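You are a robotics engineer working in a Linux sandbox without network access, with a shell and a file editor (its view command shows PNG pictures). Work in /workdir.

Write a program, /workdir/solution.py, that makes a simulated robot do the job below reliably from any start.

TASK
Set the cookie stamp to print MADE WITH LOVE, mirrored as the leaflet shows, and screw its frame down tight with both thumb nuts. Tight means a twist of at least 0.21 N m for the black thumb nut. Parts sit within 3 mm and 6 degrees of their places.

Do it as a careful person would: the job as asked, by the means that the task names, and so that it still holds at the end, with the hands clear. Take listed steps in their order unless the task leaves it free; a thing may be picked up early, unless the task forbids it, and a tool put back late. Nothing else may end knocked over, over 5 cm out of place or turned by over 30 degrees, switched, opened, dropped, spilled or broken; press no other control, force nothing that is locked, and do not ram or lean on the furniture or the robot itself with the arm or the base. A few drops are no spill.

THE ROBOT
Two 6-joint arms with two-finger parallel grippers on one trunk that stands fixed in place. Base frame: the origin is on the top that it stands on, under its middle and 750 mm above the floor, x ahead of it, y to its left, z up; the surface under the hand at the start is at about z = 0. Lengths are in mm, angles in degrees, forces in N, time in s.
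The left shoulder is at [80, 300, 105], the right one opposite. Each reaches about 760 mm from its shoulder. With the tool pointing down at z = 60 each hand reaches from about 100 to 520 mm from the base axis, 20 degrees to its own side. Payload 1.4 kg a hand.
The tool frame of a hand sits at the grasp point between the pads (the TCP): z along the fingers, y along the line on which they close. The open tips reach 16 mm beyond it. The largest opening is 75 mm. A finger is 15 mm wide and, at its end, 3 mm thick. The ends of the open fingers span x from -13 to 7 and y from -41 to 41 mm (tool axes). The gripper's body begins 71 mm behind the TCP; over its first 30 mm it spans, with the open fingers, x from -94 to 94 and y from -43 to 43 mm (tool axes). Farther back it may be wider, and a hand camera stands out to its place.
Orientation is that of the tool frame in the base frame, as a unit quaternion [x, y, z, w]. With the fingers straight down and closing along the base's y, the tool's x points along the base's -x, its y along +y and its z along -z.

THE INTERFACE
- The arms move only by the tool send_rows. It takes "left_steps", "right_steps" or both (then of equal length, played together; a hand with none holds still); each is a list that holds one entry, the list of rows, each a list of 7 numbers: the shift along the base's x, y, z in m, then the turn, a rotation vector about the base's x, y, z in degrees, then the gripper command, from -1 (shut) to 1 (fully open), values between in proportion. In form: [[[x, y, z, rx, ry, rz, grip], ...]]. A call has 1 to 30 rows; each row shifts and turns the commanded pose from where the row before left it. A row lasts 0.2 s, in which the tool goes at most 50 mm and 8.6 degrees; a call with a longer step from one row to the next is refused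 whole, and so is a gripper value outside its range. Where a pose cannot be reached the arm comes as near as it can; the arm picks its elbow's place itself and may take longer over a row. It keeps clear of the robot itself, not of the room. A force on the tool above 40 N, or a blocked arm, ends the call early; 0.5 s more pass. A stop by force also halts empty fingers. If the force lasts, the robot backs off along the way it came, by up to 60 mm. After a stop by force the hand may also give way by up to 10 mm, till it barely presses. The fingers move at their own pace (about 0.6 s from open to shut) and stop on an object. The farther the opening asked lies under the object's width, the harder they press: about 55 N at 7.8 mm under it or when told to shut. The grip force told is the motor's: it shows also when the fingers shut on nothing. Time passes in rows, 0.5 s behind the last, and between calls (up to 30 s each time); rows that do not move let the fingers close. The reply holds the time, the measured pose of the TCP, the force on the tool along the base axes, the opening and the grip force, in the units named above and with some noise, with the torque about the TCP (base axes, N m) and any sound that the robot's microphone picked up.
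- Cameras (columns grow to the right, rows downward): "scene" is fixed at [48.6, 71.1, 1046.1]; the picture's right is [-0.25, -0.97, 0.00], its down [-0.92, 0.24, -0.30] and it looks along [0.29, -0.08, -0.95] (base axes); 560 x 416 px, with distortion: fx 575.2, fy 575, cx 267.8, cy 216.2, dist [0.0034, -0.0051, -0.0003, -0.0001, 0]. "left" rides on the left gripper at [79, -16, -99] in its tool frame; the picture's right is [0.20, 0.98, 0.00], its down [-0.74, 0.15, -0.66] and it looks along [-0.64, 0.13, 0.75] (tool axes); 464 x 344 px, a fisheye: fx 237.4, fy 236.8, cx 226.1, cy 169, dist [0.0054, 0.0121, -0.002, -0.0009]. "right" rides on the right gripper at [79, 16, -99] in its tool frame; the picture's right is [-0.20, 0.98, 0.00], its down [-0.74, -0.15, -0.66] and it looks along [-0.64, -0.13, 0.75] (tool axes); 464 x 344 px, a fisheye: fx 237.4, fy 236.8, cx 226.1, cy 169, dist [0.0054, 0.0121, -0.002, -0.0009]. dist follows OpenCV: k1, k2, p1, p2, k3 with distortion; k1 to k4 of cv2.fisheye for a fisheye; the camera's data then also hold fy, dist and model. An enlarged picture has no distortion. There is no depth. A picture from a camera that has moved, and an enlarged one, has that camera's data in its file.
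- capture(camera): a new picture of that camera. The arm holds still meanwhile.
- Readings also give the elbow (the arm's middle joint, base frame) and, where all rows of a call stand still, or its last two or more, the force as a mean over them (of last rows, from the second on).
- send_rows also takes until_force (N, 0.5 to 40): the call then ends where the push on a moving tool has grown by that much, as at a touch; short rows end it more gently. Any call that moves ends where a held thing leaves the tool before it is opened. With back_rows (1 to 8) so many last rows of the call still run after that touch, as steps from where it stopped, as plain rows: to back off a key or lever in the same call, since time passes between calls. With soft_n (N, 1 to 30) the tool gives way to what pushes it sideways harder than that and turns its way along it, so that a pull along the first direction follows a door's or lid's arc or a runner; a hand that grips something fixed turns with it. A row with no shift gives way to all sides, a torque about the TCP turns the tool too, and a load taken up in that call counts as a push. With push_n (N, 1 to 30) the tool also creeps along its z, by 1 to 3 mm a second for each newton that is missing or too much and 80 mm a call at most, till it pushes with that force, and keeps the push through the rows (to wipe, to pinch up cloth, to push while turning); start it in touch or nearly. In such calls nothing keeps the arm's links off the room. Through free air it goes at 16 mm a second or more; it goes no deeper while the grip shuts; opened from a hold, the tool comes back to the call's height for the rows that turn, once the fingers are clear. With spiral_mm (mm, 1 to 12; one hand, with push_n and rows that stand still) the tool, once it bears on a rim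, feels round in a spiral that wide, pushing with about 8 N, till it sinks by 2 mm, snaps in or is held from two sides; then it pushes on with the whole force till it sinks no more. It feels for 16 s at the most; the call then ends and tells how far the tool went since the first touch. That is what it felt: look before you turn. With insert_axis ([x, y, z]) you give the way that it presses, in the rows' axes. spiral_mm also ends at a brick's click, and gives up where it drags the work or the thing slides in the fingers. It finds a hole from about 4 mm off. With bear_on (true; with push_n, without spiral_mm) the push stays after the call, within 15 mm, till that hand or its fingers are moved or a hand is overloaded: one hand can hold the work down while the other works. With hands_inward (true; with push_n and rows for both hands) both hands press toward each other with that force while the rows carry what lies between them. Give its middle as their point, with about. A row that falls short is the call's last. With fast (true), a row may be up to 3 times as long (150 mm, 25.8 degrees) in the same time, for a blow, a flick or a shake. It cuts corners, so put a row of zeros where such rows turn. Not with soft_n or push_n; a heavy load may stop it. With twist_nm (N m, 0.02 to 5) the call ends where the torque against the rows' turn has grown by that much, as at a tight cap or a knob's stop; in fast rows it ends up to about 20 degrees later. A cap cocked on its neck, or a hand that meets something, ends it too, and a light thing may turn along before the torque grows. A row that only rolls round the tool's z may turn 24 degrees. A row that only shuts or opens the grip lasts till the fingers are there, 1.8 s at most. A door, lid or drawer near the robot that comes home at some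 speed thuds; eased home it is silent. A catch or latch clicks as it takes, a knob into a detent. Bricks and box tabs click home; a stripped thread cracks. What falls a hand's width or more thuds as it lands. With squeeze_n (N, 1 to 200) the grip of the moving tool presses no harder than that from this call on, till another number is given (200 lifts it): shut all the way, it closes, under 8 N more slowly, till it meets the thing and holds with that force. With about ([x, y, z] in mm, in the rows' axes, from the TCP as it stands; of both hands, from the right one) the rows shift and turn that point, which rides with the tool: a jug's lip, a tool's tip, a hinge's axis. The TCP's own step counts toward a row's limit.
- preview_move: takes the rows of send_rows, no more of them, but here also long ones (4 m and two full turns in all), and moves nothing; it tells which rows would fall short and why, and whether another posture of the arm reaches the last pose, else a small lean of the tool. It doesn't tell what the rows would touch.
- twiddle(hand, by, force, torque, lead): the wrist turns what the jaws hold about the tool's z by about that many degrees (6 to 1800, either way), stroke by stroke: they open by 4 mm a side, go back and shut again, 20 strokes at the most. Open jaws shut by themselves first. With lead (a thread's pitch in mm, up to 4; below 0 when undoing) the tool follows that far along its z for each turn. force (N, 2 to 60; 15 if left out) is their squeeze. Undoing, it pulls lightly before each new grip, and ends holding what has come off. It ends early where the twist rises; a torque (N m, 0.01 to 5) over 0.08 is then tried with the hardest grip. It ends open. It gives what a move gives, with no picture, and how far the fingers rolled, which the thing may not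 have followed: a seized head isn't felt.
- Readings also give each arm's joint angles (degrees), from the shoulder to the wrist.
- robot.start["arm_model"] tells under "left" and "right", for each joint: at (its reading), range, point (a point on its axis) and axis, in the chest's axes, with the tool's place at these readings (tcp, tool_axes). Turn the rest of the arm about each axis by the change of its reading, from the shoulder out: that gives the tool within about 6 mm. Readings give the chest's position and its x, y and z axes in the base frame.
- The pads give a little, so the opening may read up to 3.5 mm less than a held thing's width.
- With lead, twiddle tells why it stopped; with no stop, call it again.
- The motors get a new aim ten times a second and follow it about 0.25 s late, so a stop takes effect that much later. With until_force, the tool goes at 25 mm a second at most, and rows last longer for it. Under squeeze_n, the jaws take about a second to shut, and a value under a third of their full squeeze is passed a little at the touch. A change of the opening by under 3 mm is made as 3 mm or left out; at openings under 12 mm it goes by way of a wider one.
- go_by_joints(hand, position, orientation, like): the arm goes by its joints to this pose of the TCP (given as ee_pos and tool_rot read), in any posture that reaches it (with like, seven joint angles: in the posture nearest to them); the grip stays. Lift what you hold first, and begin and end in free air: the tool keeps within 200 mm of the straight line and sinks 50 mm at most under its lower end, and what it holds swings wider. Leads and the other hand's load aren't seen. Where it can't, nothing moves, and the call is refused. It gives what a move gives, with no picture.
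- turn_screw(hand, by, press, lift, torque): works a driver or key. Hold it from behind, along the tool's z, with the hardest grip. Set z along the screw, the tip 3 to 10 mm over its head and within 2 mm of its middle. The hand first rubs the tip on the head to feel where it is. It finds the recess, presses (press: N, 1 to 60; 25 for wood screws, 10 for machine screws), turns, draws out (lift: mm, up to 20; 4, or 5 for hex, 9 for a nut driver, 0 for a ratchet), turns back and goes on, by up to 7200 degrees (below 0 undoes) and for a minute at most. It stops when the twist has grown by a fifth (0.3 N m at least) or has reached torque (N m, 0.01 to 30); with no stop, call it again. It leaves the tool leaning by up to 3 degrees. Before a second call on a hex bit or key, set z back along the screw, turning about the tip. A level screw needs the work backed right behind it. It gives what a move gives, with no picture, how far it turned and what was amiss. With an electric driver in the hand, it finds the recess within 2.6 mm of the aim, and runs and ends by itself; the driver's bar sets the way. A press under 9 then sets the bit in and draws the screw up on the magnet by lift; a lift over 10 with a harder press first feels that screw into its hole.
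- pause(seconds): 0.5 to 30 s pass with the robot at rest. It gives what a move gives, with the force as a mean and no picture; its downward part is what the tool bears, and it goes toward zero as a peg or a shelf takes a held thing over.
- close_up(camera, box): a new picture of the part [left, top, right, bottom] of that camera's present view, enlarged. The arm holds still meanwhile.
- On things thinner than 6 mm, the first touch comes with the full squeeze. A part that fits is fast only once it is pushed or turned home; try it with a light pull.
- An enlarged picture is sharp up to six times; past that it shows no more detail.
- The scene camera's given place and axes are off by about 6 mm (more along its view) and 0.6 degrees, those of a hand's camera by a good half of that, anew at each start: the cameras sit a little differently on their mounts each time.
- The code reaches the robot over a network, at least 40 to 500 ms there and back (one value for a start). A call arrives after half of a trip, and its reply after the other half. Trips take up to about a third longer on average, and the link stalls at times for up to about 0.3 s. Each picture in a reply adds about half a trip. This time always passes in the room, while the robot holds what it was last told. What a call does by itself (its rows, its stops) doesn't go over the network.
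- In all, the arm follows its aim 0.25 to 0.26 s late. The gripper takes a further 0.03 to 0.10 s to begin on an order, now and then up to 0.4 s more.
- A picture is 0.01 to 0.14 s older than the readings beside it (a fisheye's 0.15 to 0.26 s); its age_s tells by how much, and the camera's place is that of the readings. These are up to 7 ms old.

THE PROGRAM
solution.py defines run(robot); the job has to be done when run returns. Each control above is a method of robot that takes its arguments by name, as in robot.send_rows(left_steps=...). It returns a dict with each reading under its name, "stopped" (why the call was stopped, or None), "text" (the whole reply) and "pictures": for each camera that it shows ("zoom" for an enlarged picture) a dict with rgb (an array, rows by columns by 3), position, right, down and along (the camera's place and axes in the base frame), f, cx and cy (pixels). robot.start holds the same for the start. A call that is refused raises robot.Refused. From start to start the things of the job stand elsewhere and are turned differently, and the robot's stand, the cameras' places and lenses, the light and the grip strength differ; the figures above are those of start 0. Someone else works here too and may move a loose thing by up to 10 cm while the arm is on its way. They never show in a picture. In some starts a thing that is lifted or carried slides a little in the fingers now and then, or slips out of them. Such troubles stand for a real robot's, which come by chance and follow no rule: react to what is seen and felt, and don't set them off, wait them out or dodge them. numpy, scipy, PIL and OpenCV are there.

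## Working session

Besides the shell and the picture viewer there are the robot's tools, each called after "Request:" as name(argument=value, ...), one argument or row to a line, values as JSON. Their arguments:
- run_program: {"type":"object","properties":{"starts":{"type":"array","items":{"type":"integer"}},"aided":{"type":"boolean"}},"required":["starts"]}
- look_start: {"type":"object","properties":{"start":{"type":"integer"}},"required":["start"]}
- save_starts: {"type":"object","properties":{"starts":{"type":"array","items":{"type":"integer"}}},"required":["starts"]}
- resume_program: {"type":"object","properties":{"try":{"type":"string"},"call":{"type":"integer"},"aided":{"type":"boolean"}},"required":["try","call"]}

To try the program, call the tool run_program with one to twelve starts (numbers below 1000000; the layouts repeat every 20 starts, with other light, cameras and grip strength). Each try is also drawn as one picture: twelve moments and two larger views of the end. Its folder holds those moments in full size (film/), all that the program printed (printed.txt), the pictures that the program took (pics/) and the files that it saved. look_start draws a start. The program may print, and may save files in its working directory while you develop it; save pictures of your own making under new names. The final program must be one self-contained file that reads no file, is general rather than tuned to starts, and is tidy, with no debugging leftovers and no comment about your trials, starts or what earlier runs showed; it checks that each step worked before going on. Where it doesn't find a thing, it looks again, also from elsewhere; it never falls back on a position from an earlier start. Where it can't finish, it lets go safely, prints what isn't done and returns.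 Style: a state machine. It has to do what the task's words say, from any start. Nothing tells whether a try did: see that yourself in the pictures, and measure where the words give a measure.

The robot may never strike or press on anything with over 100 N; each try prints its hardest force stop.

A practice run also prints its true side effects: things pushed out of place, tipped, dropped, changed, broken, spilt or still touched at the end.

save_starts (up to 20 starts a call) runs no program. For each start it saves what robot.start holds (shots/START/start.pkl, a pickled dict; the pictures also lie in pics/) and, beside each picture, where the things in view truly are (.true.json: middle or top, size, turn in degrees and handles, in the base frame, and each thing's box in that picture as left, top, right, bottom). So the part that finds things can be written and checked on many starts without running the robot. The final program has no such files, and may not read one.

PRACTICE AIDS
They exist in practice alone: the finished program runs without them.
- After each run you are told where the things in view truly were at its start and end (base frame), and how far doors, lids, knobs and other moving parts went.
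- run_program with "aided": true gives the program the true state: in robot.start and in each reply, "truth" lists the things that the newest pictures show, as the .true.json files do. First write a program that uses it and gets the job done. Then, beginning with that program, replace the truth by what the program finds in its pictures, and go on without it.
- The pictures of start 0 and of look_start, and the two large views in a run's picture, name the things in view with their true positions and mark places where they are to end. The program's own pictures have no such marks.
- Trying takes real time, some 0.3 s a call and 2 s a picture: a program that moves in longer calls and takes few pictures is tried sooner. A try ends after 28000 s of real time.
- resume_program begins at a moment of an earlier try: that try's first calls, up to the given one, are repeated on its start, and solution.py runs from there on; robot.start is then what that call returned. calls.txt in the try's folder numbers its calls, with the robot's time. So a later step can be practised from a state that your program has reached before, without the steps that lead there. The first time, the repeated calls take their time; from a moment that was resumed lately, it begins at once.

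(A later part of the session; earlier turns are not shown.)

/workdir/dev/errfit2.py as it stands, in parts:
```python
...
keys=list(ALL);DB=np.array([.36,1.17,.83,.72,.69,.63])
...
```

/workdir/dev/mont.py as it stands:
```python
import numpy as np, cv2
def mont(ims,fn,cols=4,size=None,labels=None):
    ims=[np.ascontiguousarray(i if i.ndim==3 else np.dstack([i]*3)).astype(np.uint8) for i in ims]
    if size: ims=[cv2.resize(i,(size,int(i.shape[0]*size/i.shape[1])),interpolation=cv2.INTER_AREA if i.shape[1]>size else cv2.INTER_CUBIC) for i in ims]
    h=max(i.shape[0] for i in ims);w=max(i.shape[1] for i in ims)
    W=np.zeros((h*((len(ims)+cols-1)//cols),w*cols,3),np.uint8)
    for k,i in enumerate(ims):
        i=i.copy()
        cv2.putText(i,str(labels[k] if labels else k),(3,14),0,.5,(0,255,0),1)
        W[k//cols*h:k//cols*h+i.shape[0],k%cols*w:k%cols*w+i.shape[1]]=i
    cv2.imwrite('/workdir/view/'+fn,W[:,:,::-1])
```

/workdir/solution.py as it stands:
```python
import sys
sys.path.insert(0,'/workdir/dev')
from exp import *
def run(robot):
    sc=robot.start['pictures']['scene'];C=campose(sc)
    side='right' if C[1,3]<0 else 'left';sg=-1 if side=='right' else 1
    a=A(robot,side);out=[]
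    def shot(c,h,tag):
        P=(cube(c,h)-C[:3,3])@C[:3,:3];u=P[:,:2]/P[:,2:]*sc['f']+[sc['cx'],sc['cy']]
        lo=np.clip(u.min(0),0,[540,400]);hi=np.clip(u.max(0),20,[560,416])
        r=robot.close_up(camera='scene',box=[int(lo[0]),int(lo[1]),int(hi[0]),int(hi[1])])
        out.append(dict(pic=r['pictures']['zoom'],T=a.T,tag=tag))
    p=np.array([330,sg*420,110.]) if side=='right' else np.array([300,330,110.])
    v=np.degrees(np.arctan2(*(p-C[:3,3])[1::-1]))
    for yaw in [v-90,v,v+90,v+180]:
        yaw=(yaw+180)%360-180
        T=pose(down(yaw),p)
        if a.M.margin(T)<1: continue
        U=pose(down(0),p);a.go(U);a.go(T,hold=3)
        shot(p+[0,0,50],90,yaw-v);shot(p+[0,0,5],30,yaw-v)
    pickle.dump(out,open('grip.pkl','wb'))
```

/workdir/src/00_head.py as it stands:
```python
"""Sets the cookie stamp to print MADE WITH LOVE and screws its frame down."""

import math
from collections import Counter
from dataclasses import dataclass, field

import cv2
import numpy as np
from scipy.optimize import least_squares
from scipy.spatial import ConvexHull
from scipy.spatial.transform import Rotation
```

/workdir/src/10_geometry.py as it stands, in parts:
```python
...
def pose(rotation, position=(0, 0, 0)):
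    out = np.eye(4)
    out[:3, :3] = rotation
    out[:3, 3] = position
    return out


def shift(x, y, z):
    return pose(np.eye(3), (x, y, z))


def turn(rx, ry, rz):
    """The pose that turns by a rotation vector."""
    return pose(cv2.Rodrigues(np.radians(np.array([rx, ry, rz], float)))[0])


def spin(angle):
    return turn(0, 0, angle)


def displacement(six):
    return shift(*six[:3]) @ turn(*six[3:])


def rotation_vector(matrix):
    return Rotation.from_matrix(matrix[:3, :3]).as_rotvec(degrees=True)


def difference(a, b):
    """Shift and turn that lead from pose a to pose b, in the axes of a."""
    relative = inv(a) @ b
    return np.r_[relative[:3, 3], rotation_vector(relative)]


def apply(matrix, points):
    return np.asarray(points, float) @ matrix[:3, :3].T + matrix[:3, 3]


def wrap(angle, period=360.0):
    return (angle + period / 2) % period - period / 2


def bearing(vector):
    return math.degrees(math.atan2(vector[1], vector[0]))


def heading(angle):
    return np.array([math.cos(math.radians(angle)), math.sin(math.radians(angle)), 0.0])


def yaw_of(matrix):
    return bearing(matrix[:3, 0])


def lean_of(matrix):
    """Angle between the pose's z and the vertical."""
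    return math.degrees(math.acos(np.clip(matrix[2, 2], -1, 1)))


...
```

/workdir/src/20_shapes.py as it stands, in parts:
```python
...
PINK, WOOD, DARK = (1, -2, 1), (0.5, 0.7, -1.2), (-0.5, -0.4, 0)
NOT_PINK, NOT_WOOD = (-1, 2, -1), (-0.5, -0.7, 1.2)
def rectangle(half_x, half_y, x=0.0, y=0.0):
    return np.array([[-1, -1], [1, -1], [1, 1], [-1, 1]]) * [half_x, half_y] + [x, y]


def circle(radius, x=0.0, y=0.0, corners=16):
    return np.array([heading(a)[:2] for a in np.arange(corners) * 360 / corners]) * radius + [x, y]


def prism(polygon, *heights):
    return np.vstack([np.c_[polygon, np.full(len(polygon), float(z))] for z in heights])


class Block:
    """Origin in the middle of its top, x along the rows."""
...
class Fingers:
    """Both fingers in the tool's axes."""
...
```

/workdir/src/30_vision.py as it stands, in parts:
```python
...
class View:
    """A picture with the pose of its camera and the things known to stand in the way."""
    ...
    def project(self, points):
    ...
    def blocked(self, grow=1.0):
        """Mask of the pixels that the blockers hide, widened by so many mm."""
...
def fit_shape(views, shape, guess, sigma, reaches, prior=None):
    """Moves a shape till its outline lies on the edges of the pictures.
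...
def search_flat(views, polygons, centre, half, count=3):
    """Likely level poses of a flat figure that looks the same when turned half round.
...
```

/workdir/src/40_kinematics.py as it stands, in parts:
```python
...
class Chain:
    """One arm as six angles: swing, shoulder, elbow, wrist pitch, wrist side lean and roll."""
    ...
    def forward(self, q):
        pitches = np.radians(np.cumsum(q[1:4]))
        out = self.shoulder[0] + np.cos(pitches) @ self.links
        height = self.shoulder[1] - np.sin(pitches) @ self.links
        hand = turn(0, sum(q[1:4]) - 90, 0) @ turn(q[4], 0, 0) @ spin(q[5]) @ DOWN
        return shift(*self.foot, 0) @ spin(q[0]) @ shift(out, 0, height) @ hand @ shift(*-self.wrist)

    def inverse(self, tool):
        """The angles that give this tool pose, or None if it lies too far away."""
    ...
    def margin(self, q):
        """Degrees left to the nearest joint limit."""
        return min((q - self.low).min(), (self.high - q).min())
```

```bash
cd /workdir/dev && cat errfit2.py | head -50; python - <<'E'
import pickle,numpy as np
d=pickle.load(open('/workdir/runs/005_start0/right.pkl','rb'))
p=d['pics'][20]['pic'];print({k:v for k,v in p.items() if k!='rgb'})
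p=d['pics'][0]['pic'];print({k:v for k,v in p.items() if k!='rgb'})
print(d['start'].keys())
from lib import *
c=Chain(d['start'],'right');print(c.low,c.high,c.links,c.wrist,c.shoulder,c.inverse(c.start_tool))
E
```

```text
from blockgeo import *
ALL=pickle.load(open('/workdir/data/pnp.pkl','rb'))
def se3(v): return pose(Rot.from_rotvec(np.radians(v[3:6])).as_matrix(),v[:3])
# focal check and block geometry
for key,(st,B,rec) in ALL.items():
    def res(x):
        out=[]
        for k,r in enumerate(rec):
            o=r['obj'];c=np.c_[(np.floor(o[:,0]/21.5)+.5),np.round(o[:,1]/34.0)];s=np.sign(o[:,:2]-c*[21.5,34.0])
            P=np.c_[c*[21.5,x[1]]+s*x[2:4]/2,np.zeros(len(o))];T=r['CB']@se3(x[6+6*k:12+6*k]);P=P@T[:3,:3].T+T[:3,3]
            Kk=r['K'];out.append((P[:,:2]/P[:,2:]*Kk[0,0]*x[0]+Kk[:2,2]+x[4:6]*Kk[0,0]/237.-r['img']).ravel())
        return np.concatenate(out)
    s=least_squares(res,np.r_[1,34.0,19.2,19.2,0,0,np.zeros(6*len(rec))]);print(key,np.round(s.x[0],4),s.x[1:6],s.fun.std())
keys=list(ALL);DB=np.array([.36,1.17,.83,.72,.69,.63])
data=[]
for key in keys:
    st,B,rec=ALL[key];side=key[1];M=Model(st,side)
    mount=np.linalg.inv(tool(st,side))@campose(st['pictures'][side])
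    for r in rec:
        r['qf']=M.ik(r['Cr']@np.linalg.inv(mount),r['q']); r['qc']=M.ik(r['cmd'],r['q'])
        F,P,X=M.fk(r['qf'],True)
        ms=[(P[1]+P[2])/2,(P[2]+P[3])/2,P[3],P[4],F[:3,3]-F[:3,2]*90];mm=[1.4,1.0,.45,.4,.7];first=[1,2,3,4,5]
        r['tau']=np.array([sum(m*9.81*np.cross(c-P[j],[0,0,-1])@X[j]/1000 for c,m,f in zip(ms,mm,first) if f>=j) for j in range(6)])
        r['s']=np.clip((r['qc']-r['qf'])/DB*2,-1,1)
    data.append((M,mount,B,rec))
for useb,usef in [(0,0),(1,1)]:
    def res(X,prior=True):
        out=[]
        for k,(M,mount,B,rec) in enumerate(data):
            x=X[12+16*k:28+16*k]
            for r in rec:
                C=M.fk(r['qf']+x[:6]+useb*X[:6]*r['s']+usef*X[6:12]*r['tau'])@mount@se3(x[6:12])
                Ct=se3([*x[12:15],0,0,0])@B@se3([0,0,0,0,0,x[15]])@np.linalg.inv(r['CB'])
                D=np.linalg.inv(C)@Ct
                out+=[*(D@[0,0,150,1]-[0,0,150,1])[:3],*(3*np.degrees(Rot.from_matrix(D[:3,:3]).as_rotvec()))]
            if prior: out+=[*(x[:6]*.2),*(x[6:9]*.1),*(x[9:12]*1),*(x[12:14]*1),x[14]*.3,x[15]]
        if prior: out+=[*(X[:12]*.1)]
        return np.array(out)
    s=least_squares(res,np.zeros(12+16*6),max_nfev=6);R=res(s.x,False).reshape(-1,6)
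    print(useb,usef,'back',s.x[:6],'flex',s.x[6:12],'rms',R.std(0)/[1,1,1,3,3,3])
print(s.x[12:].reshape(6,16))
{'position': array([ 289.5, -393.4,  202.3]), 'right': array([ 0.3946,  0.9189, -0.0019]), 'down': array([ 0.6859, -0.2932,  0.6661]), 'along': array([ 0.6115, -0.2642, -0.7459]), 'f': 389.1, 'cx': 86.0, 'cy': 425.2, 'age_s': 0.211}
{'position': array([ 319.7, -279. ,  225.6]), 'right': array([0.2101, 0.9776, 0.0112]), 'down': array([ 0.742 , -0.1669,  0.6494]), 'along': array([ 0.6367, -0.1281, -0.7604]), 'f': 237.4, 'cx': 226.1, 'cy': 169.0, 'fy': 236.8, 'dist': array([ 0.0054,  0.0121, -0.002 , -0.0009]), 'model': 'fisheye', 'age_s': 0.231}
dict_keys(['stopped', 'text', 'time', 'left_ee_pos', 'left_tool_rot', 'left_wrist_force', 'left_ft_torque', 'left_finger_gap', 'left_grasp_force', 'left_joint angles', 'left_elbow', 'right_ee_pos', 'right_tool_rot', 'right_wrist_force', 'right_ft_torque', 'right_finger_gap', 'right_grasp_force', 'right_joint angles', 'right_elbow', 'chest position', 'chest axes', 'truth', 'pictures', 'arm_model'])
[-148.   -178.    -11.77  -74.24  -88.   -118.  ] [173.    28.   161.23 101.76  88.   118.  ] (np.float64(264.01236713457195), np.float64(252.245654075546), np.float64(73.93726869821472)) [ -44.01   -0.04 -166.29] (np.float64(20.000999975001243), np.float64(105.0)) [  0.52 -64.7   59.76  95.32   0.73  -0.91]
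```

```bash
cd /workdir/dev && cat > v1.py <<'E'
from lib import *
ims=[]
for n in (1,4,6,7,11,12,16,18,19):
  s=pickle.load(open(f'/workdir/shots/{n}/start.pkl','rb'));ims.append(s['pictures']['scene']['rgb'])
mont(ims,'a.png',3,600,(1,4,6,7,11,12,16,18,19))
E
python v1.py
```

```text
(no output)
```

View /workdir/view/a.png

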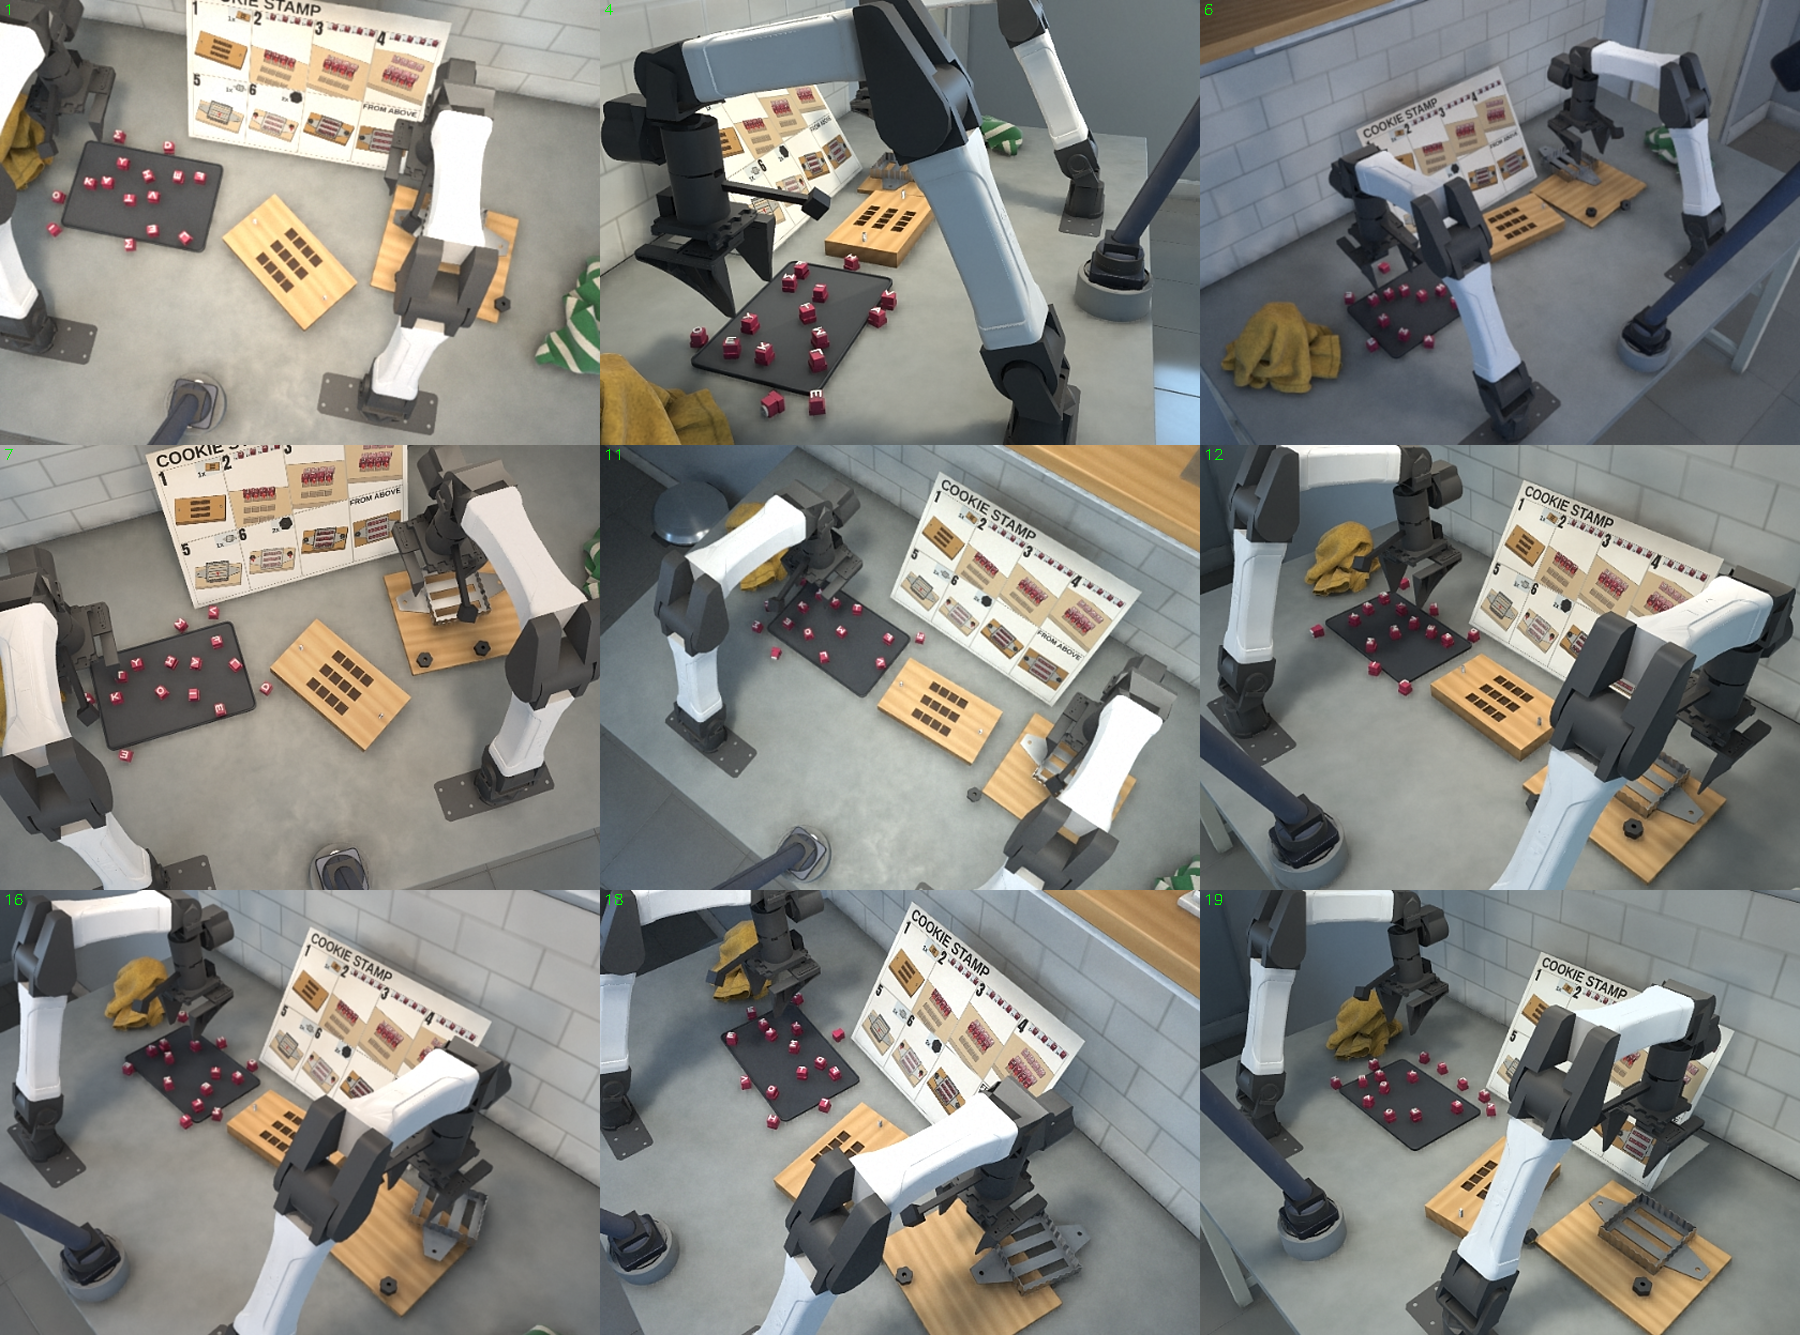

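```bash
cd /workdir && cat >> src/20_shapes.py <<'E'


class Frame:
    """Origin in the middle of its plate's top, x toward an ear."""

    THICKNESS, WALL_HEIGHT, WALL_X, WALL_Y = 2.0, 19.0, 51.3, 54.5
    FIGURE = [rectangle(42.6, 7.57, 0, y) for y in (-34, 0, 34)]
    EARS = [np.array([[50, -31.3], [50, 31.3], [106.1, 13.1], [106.1, -13.1]]) * [side, 1] for side in (-1, 1)]
    edges = {(3, 1): WOOD, (2, 0): NOT_WOOD, (4, 2): WOOD}
    spacing = 1.5

    def walls(self, half):
        for side in (-1, 1):
            yield prism(rectangle(half, self.WALL_Y + half, side * self.WALL_X, 0), -self.THICKNESS, self.WALL_HEIGHT)
            yield prism(rectangle(self.WALL_X + half, half, 0, side * self.WALL_Y), -self.THICKNESS, self.WALL_HEIGHT)

    def parts(self, eye):
        return ([(prism(ear, 0), 2) for ear in self.EARS] + [(prism(rectangle(self.WALL_X, self.WALL_Y), 0), 1)]
                + [(prism(slot, 0), 3) for slot in self.FIGURE]
                + [(prism(circle(3.4, x), 0), 4) for x in (-Block.STUD_X, Block.STUD_X)]
                + [(wall, BLOCKED) for wall in self.walls(2.5)])


class Nut:
    """Origin in the middle of its top, x toward a lobe."""

    HEIGHT, KNOB, WIDTH = 15.0, 11.6, 24.4
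    LOBES = [np.array([[0, 0]] + [heading(lobe + angle)[:2] * radius for angle, radius in
                                  ((-30, 12.04), (-10, 13.52), (-4, 13.9), (4, 13.9), (10, 13.52), (30, 12.04))])
             for lobe in range(0, 360, 60)]
    edges = {(1, 0): DARK, (2, 0): DARK, (2, 1): None, (3, 2): DARK}
    spacing = 0.8

    def parts(self, eye):
        hub = [(prism(circle(9), -self.HEIGHT, -self.KNOB), BLOCKED)]
        knob = [(prism(lobe, -self.KNOB, 0), 1) for lobe in self.LOBES]
        if eye[2] < 0:
            return knob + hub
        return hub + knob + [(prism(lobe, 0), 2) for lobe in self.LOBES] + [(prism(circle(3.54), 0), 3)]
E
cat > src/45_room.py <<'E'

# ----------------------------------------------------------------------------------------------
# Keeping clear of things
# ----------------------------------------------------------------------------------------------


class Obstacles:
    """The table and some boxes, each given as a pose and its corner points in that pose's axes."""

    def __init__(self, solids):
        middles = [place @ shift(*(points.min(axis=0) + points.max(axis=0)) / 2) for place, points in solids]
        self.places = np.array(middles).reshape(-1, 4, 4)
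        self.halves = np.array([np.ptp(points, axis=0) / 2 for _, points in solids]).reshape(-1, 3)

    def clearance(self, points):
        """Least distance from the points to a box; below 0 where one is inside."""
        middle = points.mean(axis=0)
        near = (norm(self.places[:, :3, 3] - middle, axis=1) - norm(self.halves, axis=1)
                < norm(points - middle, axis=1).max() + 30)
        if not near.any():
            return 30.0
        places = self.places[near]
        beyond = np.abs((points[None] - places[:, None, :3, 3]) @ places[:, :3, :3]) - self.halves[near, None]
        return min(30.0, (norm(np.maximum(beyond, 0), axis=2) + np.minimum(beyond.max(axis=2), 0)).min())


def wires(corners, spacing):
    """Points along all the lines between the corners that lie on their hull."""
    pairs = {tuple(sorted(pair)) for face in ConvexHull(corners, qhull_options="QJ").simplices
             for pair in zip(face, np.roll(face, 1))}
    points = np.vstack([np.linspace(corners[a], corners[b], int(norm(corners[a] - corners[b]) / spacing) + 2)
                        for a, b in pairs])
    return points[np.unique(np.round(points / spacing * 2), axis=0, return_index=True)[1]]


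HAND_BODY = [prism(rectangle(54, 45, -40, 0), -101, -66), prism(rectangle(36, 36, -44, 0), -215, -101),
             prism(rectangle(15, 32, 86, 0), -122, -83)]


@cache
def hand_points(gap):
    """Points on the fingers, and points on the rest of the hand, in the tool's axes."""
    pieces = Fingers(gap).pieces
    fingers = [wires(piece, spacing) for piece, spacing in zip(pieces, (4, 4, 10, 10))]
    return np.vstack(fingers), np.vstack([wires(piece, 22) for piece in pieces[4:] + HAND_BODY])
E
sed -i 's/^from dataclasses import dataclass, field/from dataclasses import dataclass, field\nfrom functools import cache/' src/00_head.py
cat > src/50_arm.py <<'E'

# ----------------------------------------------------------------------------------------------
# Moving an arm and looking with its camera
# ----------------------------------------------------------------------------------------------


class Mishap(Exception):
    """A step did not work out. The state that took it looks again and decides how to go on."""


def camera_pose(picture):
    axes = Rotation.from_matrix(np.array([picture["right"], picture["down"], picture["along"]], float).T)
    return pose(axes.as_matrix(), picture["position"])


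class Arm:
    """Poses are true ones, as the calibration has them; angles are as the motors read them."""

    STICTION = np.array([0.36, 1.17, 0.83, 0.72, 0.69, 0.63])  # how far a joint trails its aim
    BACKLASH = np.array([0.12, 0.0, 0.0, 0.0, 0.12, 0.12])
    OPEN = 75
    TRAVEL_HEIGHT = 68.0  # of the lowest point of hand and load

    def __init__(self, robot, side):
        self.robot, self.side = robot, side
        self.chain = Chain(robot.start, side)
        self.lens = robot.start["pictures"][side]
        self.read_mount = inv(self.chain.start_tool) @ camera_pose(self.lens)
        self.mount = self.read_mount.copy()
        self.offsets, self.tool_offset = np.zeros(6), np.eye(4)
        self.angles = self.chain.inverse(self.chain.start_tool)
        self.lag, self.play = np.zeros(6), np.zeros(6)
        self.opening = self.gap = self.OPEN
        self.load = np.zeros((0, 3))
        self.reply = robot.start

    # Where the arm is and where it can go

    @property
    def tool(self):
        return self.tool_at(self.angles + self.play)

    def tool_at(self, angles):
        return self.chain.forward(angles + self.offsets) @ self.tool_offset

    def angles_for(self, tool, spare=0.0):
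        """The angles for a pose, or None unless they keep so many degrees to spare."""
        angles = self.chain.inverse(tool @ inv(self.tool_offset))
        if angles is None or self.chain.margin(angles - self.offsets) < spare + 1.0:
            return None
        return angles - self.offsets

    def leaning_out(self, tool):
        """The angles for a pose, with the tool leaning outward as far as the wrist needs it."""
        axis = heading(bearing(tool[:2, 3] - self.chain.foot) - 90)
        for lean in np.arange(0, 60, 0.5):
            angles = self.angles_for(pose((turn(*axis * lean) @ tool)[:3, :3], tool[:3, 3]))
            if angles is not None:
                return angles
        raise Mishap(f"the {self.side} arm does not reach that far")

    def outline(self):
        return np.vstack([*hand_points(round(self.gap)), self.load])

    # Calls to the robot

    def note(self, read_tool, aimed=0.0):
        """Takes in a reading, after the aim has moved by so much."""
        angles = self.chain.inverse(read_tool)
        moved, self.angles = angles - self.angles, angles
        self.lag = np.clip(self.lag + aimed - moved, -self.STICTION, self.STICTION)
        self.play = np.clip(self.play - moved, -self.BACKLASH, self.BACKLASH)

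    def call(self, control, aimed=0.0, **arguments):
        self.reply = reply = getattr(self.robot, control)(**arguments)
        self.gap = reply[f"{self.side}_finger_gap"]
        self.note(pose(Rotation.from_quat(reply[f"{self.side}_tool_rot"]).as_matrix(), reply[f"{self.side}_ee_pos"]),
                  aimed)
        return reply

    def send(self, aims, **options):
        """Sends the rows that lead the motors' aim through these angles."""
        grip = float(np.clip(2 * self.opening / self.OPEN - 1, -1, 1))
        track = [self.angles + self.lag]
        for aim in aims:
            aim = np.clip(aim, self.chain.low + 0.2, self.chain.high - 0.2)
            step = difference(self.chain.forward(track[-1]), self.chain.forward(aim))
            count = math.ceil(max(norm(step[:3]) / 46, norm(step[3:]) / 8.2, 1))
            track.extend(np.linspace(track[-1], aim, count + 1)[1:])
        poses = [self.chain.forward(aim) for aim in track]
        rows = [[*map(float, (b[:3, 3] - a[:3, 3]) / 1000), *map(float, rotation_vector(b @ inv(a))), grip]
                for a, b in zip(poses, poses[1:])]
        for first in range(0, len(rows), 30):
            last = min(first + 30, len(rows))
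            reply = self.call("send_rows", track[last] - track[first], **{f"{self.side}_steps": [rows[first:last]]},
                              **options)
            if reply["stopped"]:
                return reply["stopped"]
        return None

    def follow(self, path, rest=2, **options):
        """Leads the joints through these angles, aiming ahead of them by their friction."""
        aims, lag, turned_at = [], self.lag, self.angles
        for angles in path:
            moving = np.abs(angles - turned_at) > 0.02
            lag = np.where(moving, np.sign(angles - turned_at) * self.STICTION, lag)
            turned_at = np.where(moving, angles, turned_at)
            if not aims:
                aims.append(self.angles + lag)
            aims.append(angles + lag)
        return self.send(aims + aims[-1:] * rest, **options)

    def grip(self, opening, **options):
        self.opening = opening
        self.send([self.angles + self.lag] * 3, **options)

    # Moves

    def line_to(self, tool, step):
        """Angles along the straight line to a pose, in steps of so many mm."""
        start, goal = self.tool_at(self.angles), self.angles_for(tool, -0.7)
        if goal is None:
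            raise Mishap(f"the {self.side} arm does not reach the pose")
        goal = goal - np.clip(self.play + self.angles - goal, -self.BACKLASH, self.BACKLASH)
        way = difference(start, self.tool_at(goal))
        count = math.ceil(max(norm(way[:3]) / step, norm(way[3:]) / 6, 1))
        between = (self.angles_for(start @ displacement(way * k / count), -1.0) for k in range(1, count))
        return [angles for angles in between if angles is not None] + [goal]

    def move(self, tool, step=8.0, tolerance=0.5, tries=3):
        """Goes straight to a pose and corrects what is left; returns the mm still missing."""
        for _ in range(tries):
            stopped = self.follow(self.line_to(tool, step))
            error = difference(self.tool, tool)
            if stopped:
                raise Mishap(f"the {self.side} arm was stopped: {stopped}")
            if norm(error[:3]) + 0.5 * norm(error[3:]) < tolerance:
                break
        return norm(error[:3])

    def way_up(self, angles, outline):
        """Angles that take the hand from these straight up to the travelling height."""
        way, tool = [angles], self.tool_at(angles)
        while apply(self.tool_at(way[-1]), outline)[:, 2].min() < self.TRAVEL_HEIGHT:
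            way.append(self.leaning_out(shift(0, 0, 12 * len(way)) @ tool))
        return way

    def way_across(self, stations, outline):
        """Angles through the stations, with the shoulder lifted where the hand would sink."""
        way = []
        for a, b in zip(stations, stations[1:]):
            span = np.abs(b - a)
            count = math.ceil(max(span[:3].max() / (3.5 if len(self.load) else 5), span[3:].max() / 7.5, 1))
            for angles in np.linspace(a, b, count + 1)[1:]:
                for _ in range(3):
                    points = apply(self.tool_at(angles), outline)
                    lowest = points[points[:, 2].argmin()]
                    missing = max(0.0, self.TRAVEL_HEIGHT - lowest[2])
                    angles[1] -= math.degrees(missing / norm(lowest[:2] - self.chain.foot))
                way.append(angles)
        return way

    def travel(self, tool, tall):
        """Goes up, across and down to a pose, keeping clear of the tall obstacles."""
        goal, outline = self.angles_for(tool, -0.7), self.outline()
        if goal is None:
            raise Mishap(f"the {self.side} arm does not reach the pose")
        up, down = self.way_up(self.angles, outline), self.way_up(goal, outline)[::-1]
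        drawn_in = [np.r_[angles[0], -85, 85, 80, 0, angles[5]] for angles in (up[-1], down[0])]
        ends = min(tall.clearance(apply(self.tool_at(angles), outline)) for angles in (up[-1], down[0]))
        for detour in ([], [np.mean(drawn_in, axis=0)], drawn_in):
            across = self.way_across([up[-1], *detour, down[0]], outline)
            if min(tall.clearance(apply(self.tool_at(angles), outline)) for angles in across) > min(15, ends - 2):
                break
        stopped = self.follow(up[1:] + across + down[1:], rest=3)
        if stopped:
            raise Mishap(f"the {self.side} arm was stopped: {stopped}")

    # Pictures

    def view_of(self, picture):
        tool = self.tool
        blockers = [apply(tool, piece) for piece in Fingers(self.gap).pieces + [prism(rectangle(58, 62, -36, 0), -90, -58)]]
        return View(picture, tool @ self.mount, blockers)

    def look(self, points=None):
        """A picture of all that the camera sees, or an enlarged one of these points."""
        if points is None:
            picture = self.robot.capture(camera=self.side)["pictures"][self.side]
        else:
            whole = View(self.lens, self.tool @ self.mount)
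            pixels = np.clip(whole.project(points), 0, whole.size)
            half = np.maximum(np.ptp(pixels, axis=0) / 2, 36)
            middle = np.clip((pixels.min(axis=0) + pixels.max(axis=0)) / 2, half, whole.size - half)
            box = [int(x) for x in np.r_[middle - half, middle + half]]
            picture = self.robot.close_up(camera=self.side, box=box)["pictures"]["zoom"]
        self.note(camera_pose(picture) @ inv(self.read_mount))
        return self.view_of(picture)

    def viewpoints(self, point, distances, tall):
        """Reachable poses from which the camera sees a point beside the fingers, at such distances."""
        eye, outline = self.mount[:3, 3], self.outline()
        outward = bearing(point[:2] - self.chain.foot)
        for distance in distances:
            target = np.array([eye[0] - 0.26 * distance, 0, eye[2] + 0.965 * distance])
            for azimuth in range(-105, 106, 35):
                for lean in (0, 12, 24, 36, 48):
                    axes = turn(*heading(outward - 90) * lean) @ spin(outward + azimuth) @ DOWN
                    tool = shift(*point) @ axes @ shift(*-target)
                    if self.angles_for(tool, 2) is not None:
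                        points = apply(tool, outline)
                        if points[:, 2].min() > self.TRAVEL_HEIGHT - 10 and tall.clearance(points) > 25:
                            yield tool
E
cat > dev/build.py <<'E'
import glob,sys
s=''.join(open(f).read() for f in sorted(glob.glob('/workdir/src/*.py')))
for extra in sys.argv[1:]: s+='\n\n'+open('/workdir/dev/'+extra).read()
open('/workdir/solution.py','w').write(s);compile(s,'s','exec');print(s.count('\n'),'lines')
E
cd dev; cat > v1.py <<'E'
from lib import *
class R: pass
ims=[]
for n in (0,6):
  r=R();r.start=pickle.load(open(f'/workdir/shots/{n}/start.pkl','rb'))
  for side in('left','right'):
    a=Arm(r,side);v=a.view_of(a.lens);im=255*(v.rgb/255)**.6;im[v.blocked(3),1]+=40;ims.append(np.clip(im,0,255))
print([len(x) for x in hand_points(20)])
tall=Obstacles([(shift(470,0,0)@turn(0,31,0),prism(rectangle(50,900,50,0),0,300))])
t=time.time();V=list(a.viewpoints(np.array([400,-50,28.]),(200,260),tall));print(len(V),time.time()-t)
mont(ims,'a.png',4)
E
python v1.py
```

```text
[321, 276]
53 0.015455245971679688
```

View /workdir/view/a.png

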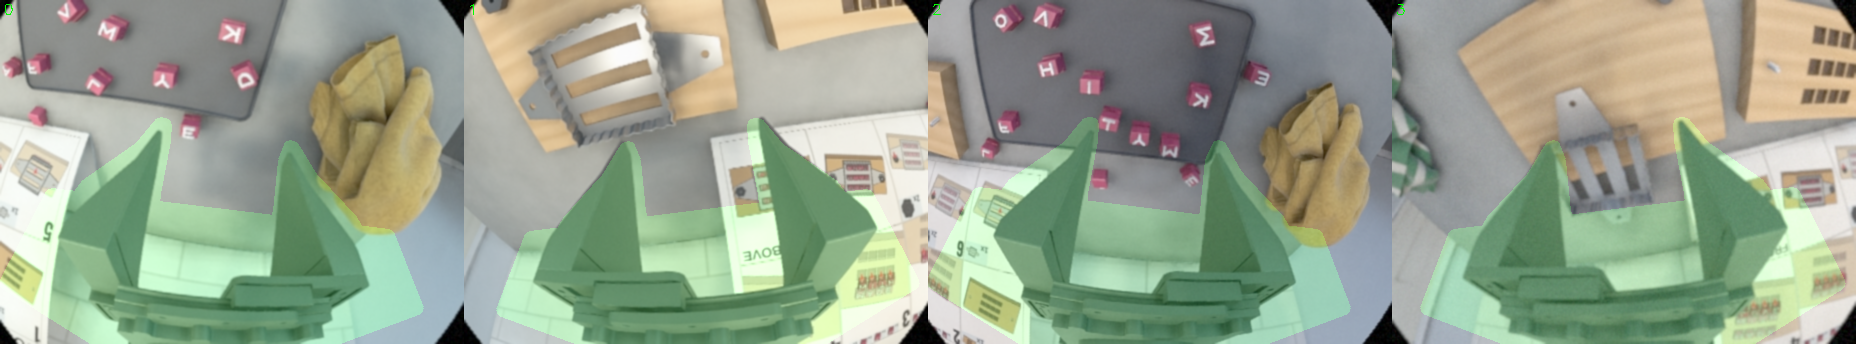

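```bash
cd /workdir && cat > src/60_calibration.py <<'E'

# ----------------------------------------------------------------------------------------------
# Calibration: the fingertips tell where the camera sits, the block what the joints are off by
# ----------------------------------------------------------------------------------------------

FINGERTIPS = np.array([[7, y, z] for y in (-48, 48) for z in (-8, 26)])


def find_mount(arm, views):
    """Fits the fingers to pictures whose cameras are given in the tool's axes."""
    fits = [fit_shape(views, Fingers(arm.gap), shift(0, y, z), [10] * 3 + [0.01] * 3, (6, 4, 2, 1, 0.5, 0.5), np.eye(4))
            for y in (-5, 0, 5) for z in (-10, -3, 4)]
    best = max(fits, key=lambda fit: fit.support)
    if best.support > 0.7:
        arm.mount = inv(best.pose) @ arm.read_mount
    return best.support > 0.7


def solve_offsets(sightings, mounts, block):
    """Corrects the arms so that all their sightings agree on one level block, and returns its pose.

    A sighting is an arm, its angles and the block's pose in the axes of its camera.
    """
    spread = np.r_[[2.5] * 6, [0.35] * 3, [1.5] * 3]
    tip = shift(7, 0, Fingers.TIP)

    def adopt(values):
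        for (arm, mount), own in zip(mounts.items(), values[3:].reshape(-1, 12)):
            arm.offsets, arm.tool_offset = own[:6], shift(*own[9:])
            arm.mount = tip @ turn(*own[6:9]) @ inv(tip) @ mount
        return shift(*values[:2], Block.HEIGHT) @ spin(values[2])

    def misfit(values):
        place = adopt(values)
        errors = [difference(place, arm.tool_at(angles) @ arm.mount @ seen) / [0.5, 0.5, 0.5, 0.15, 0.15, 0.15]
                  for arm, angles, seen in sightings]
        return np.r_[np.ravel(errors), (values[3:].reshape(-1, 12) / spread).ravel()]

    start = np.r_[block[:2, 3], yaw_of(block), np.zeros(12 * len(mounts))]
    rough = least_squares(misfit, start, max_nfev=6).x
    return adopt(least_squares(misfit, rough, loss="soft_l1", f_scale=2.0, max_nfev=8).x)


def spread_out(arm, poses, count):
    """So many of the poses, as unlike in their angles as can be, in the order of their roll."""
    angles = np.array([arm.angles_for(tool) for tool in poses]) * [2, 1, 1, 1, 1.5, 0.6]
    chosen = [int(np.argmin([lean_of(tool @ DOWN) + 0.1 * abs(q[5]) for tool, q in zip(poses, angles)]))]
    while len(chosen) < min(count, len(poses)):
        chosen.append(int(norm(angles[:, None] - angles[chosen], axis=2).min(axis=1).argmax()))
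    return [poses[i] for i in sorted(chosen, key=lambda i: angles[i, 5])]
E
cat > dev/x1.py <<'E'
import pickle,time
np.set_printoptions(precision=2,suppress=True,linewidth=200)
def nearest_half_turn(place, like):
    return place if abs(wrap(yaw_of(place)-yaw_of(like)))<90 else place@spin(180)
def run(robot):
    arms={s:Arm(robot,s) for s in('left','right')};L,R=arms['left'],arms['right']
    tall=Obstacles([(shift(480,0,0)@turn(0,31,0),prism(rectangle(50,900,50,0),0,300))])
    def park(a):
        sg=1 if a.side=='left' else -1
        a.travel(a.tool_at(np.array([sg*20,-90,80,85,0,0.])),tall)
    out=dict(start=robot.start,cal=[],servo=[],tiles=[],over=[],fing=[])
    truth=robot.start['truth'];b=[t for t in truth if 'block' in t['name']][0]
    block=shift(*b['centre'][:2],28)@spin(b['yaw']);sight=[];mounts={}
    for a,o in((R,L),(L,R)):
        park(o);fv=[]
        for T in spread_out(a,list(a.viewpoints(block[:3,3],(190,250),tall)),7):
            a.travel(T,tall)
            if a not in mounts:
                v=a.look(apply(a.tool,FINGERTIPS));v.camera=a.read_mount;v.blockers=[];fv.append(v)
                if len(fv)>1 and find_mount(a,fv): mounts[a]=a.mount.copy();print(a.side,'mount',(a.mount-a.read_mount)[:3,3])
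            v=a.look(apply(block,prism(Block.OUTLINE,0)))
            fs=[fit_shape([v],Block(),g,[20,20,20,5,5,5],(8,5,3,1.5,.8,.5)) for g in [block]+search_flat([v],Block.FIGURE,block[:3,3],160)]
            f=max(fs,key=lambda f:f.support);P=nearest_half_turn(f.pose,block)
            print(a.side,a.angles,[round(f.support,2) for f in fs],f.count,difference(block,P))
            out['cal'].append((a.side,a.angles+a.play,a.play.copy(),inv(v.camera)@P,f.support))
            if f.support>.6: sight.append((a,a.angles+a.play,inv(v.camera)@P))
        block=solve_offsets(sight,mounts,block)
    for a in arms.values(): print(a.side,a.offsets,a.tool_offset[:3,3],difference(mounts[a],a.mount))
    print('block',block[:3,3],yaw_of(block),b)
    E=np.array([difference(block,a.tool_at(q)@a.mount@s) for a,q,s in sight]);print('rms',E.std(0))
    r=robot.close_up(camera='left',box=[100,100,200,200]);print(list(r.keys()))
    rng=np.random.default_rng(1)
    for a,o in((R,L),):
        park(o)
        for yaw in (0,80):
            base=shift(*block[:2,3],75)@spin(bearing(block[:2,3]-a.chain.foot)+yaw)@DOWN
            if a.angles_for(base,2) is None: continue
            a.travel(shift(0,0,15)@base,tall);T=base
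            for k in range(14):
                s=[3,1,.4,1.5][k%4];T=base@displacement(np.r_[rng.normal(0,s,3),rng.normal(0,s*.3,3)])
                if k%7==6: T=shift(0,0,-15)@T
                errs=[]
                for it in range(3):
                    a.follow(a.line_to(T,8));errs.append(difference(T,a.tool))
                    if norm(errs[-1][:3])+.5*norm(errs[-1][3:])<.4: break
                q0=a.angles.copy();v=a.look(apply(block,prism(rectangle(70,62),0)))
                f=fit_shape([v],Block(),block,[5,5,5,2,2,2],(2,1,.6,.4))
                true=block@inv(f.pose)@a.tool
                print(k,[round(norm(e[:3]),2) for e in errs],'drift',a.angles-q0,'true-model',difference(a.tool,true),round(f.support,2))
                out['servo'].append((a.side,a.angles.copy(),a.play.copy(),a.lag.copy(),inv(v.camera)@f.pose,errs,T))
            q0=a.angles.copy();a.call('pause',seconds=10);print('creep',a.angles-q0)
    out['arms']={s:(a.offsets,a.mount,a.tool_offset) for s,a in arms.items()};out['block']=block
    park(R);a=L
    def snap(v): return dict(rgb=v.rgb.round().astype(np.uint8),camera=v.camera,focal=v.focal,middle=v.middle,fisheye=v.fisheye,blockers=v.blockers)
    tiles=np.array([t['centre'] for t in truth if 'tile' in t['name']]);mid=(tiles.min(0)+tiles.max(0))/2
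    def best(p,d): return min(a.viewpoints(np.array(p,float),(d,),tall),key=lambda T:abs(a.angles_for(T)[5])*.1+abs(lean_of(T@DOWN)-24))
    for p in [(mid[0],mid[1]+90,0),(mid[0],mid[1]-90,0),(430,0,0)]:
        a.travel(best(p,330),tall);out['over'].append(snap(a.look()))
    for i,dx in enumerate((-80,0,80)):
        for dy in (-130,-45,45,130)[::1-2*(i%2)]:
            p=mid+[dx,dy,0];a.travel(best(p,200),tall);out['tiles'].append(snap(a.look(p+prism(rectangle(55,55),10))))
    out['truth']=robot.capture(camera='scene')['truth']
    pickle.dump(out,open('x1.pkl','wb'))
E
python dev/build.py x1.py
```

```text
848 lines
```

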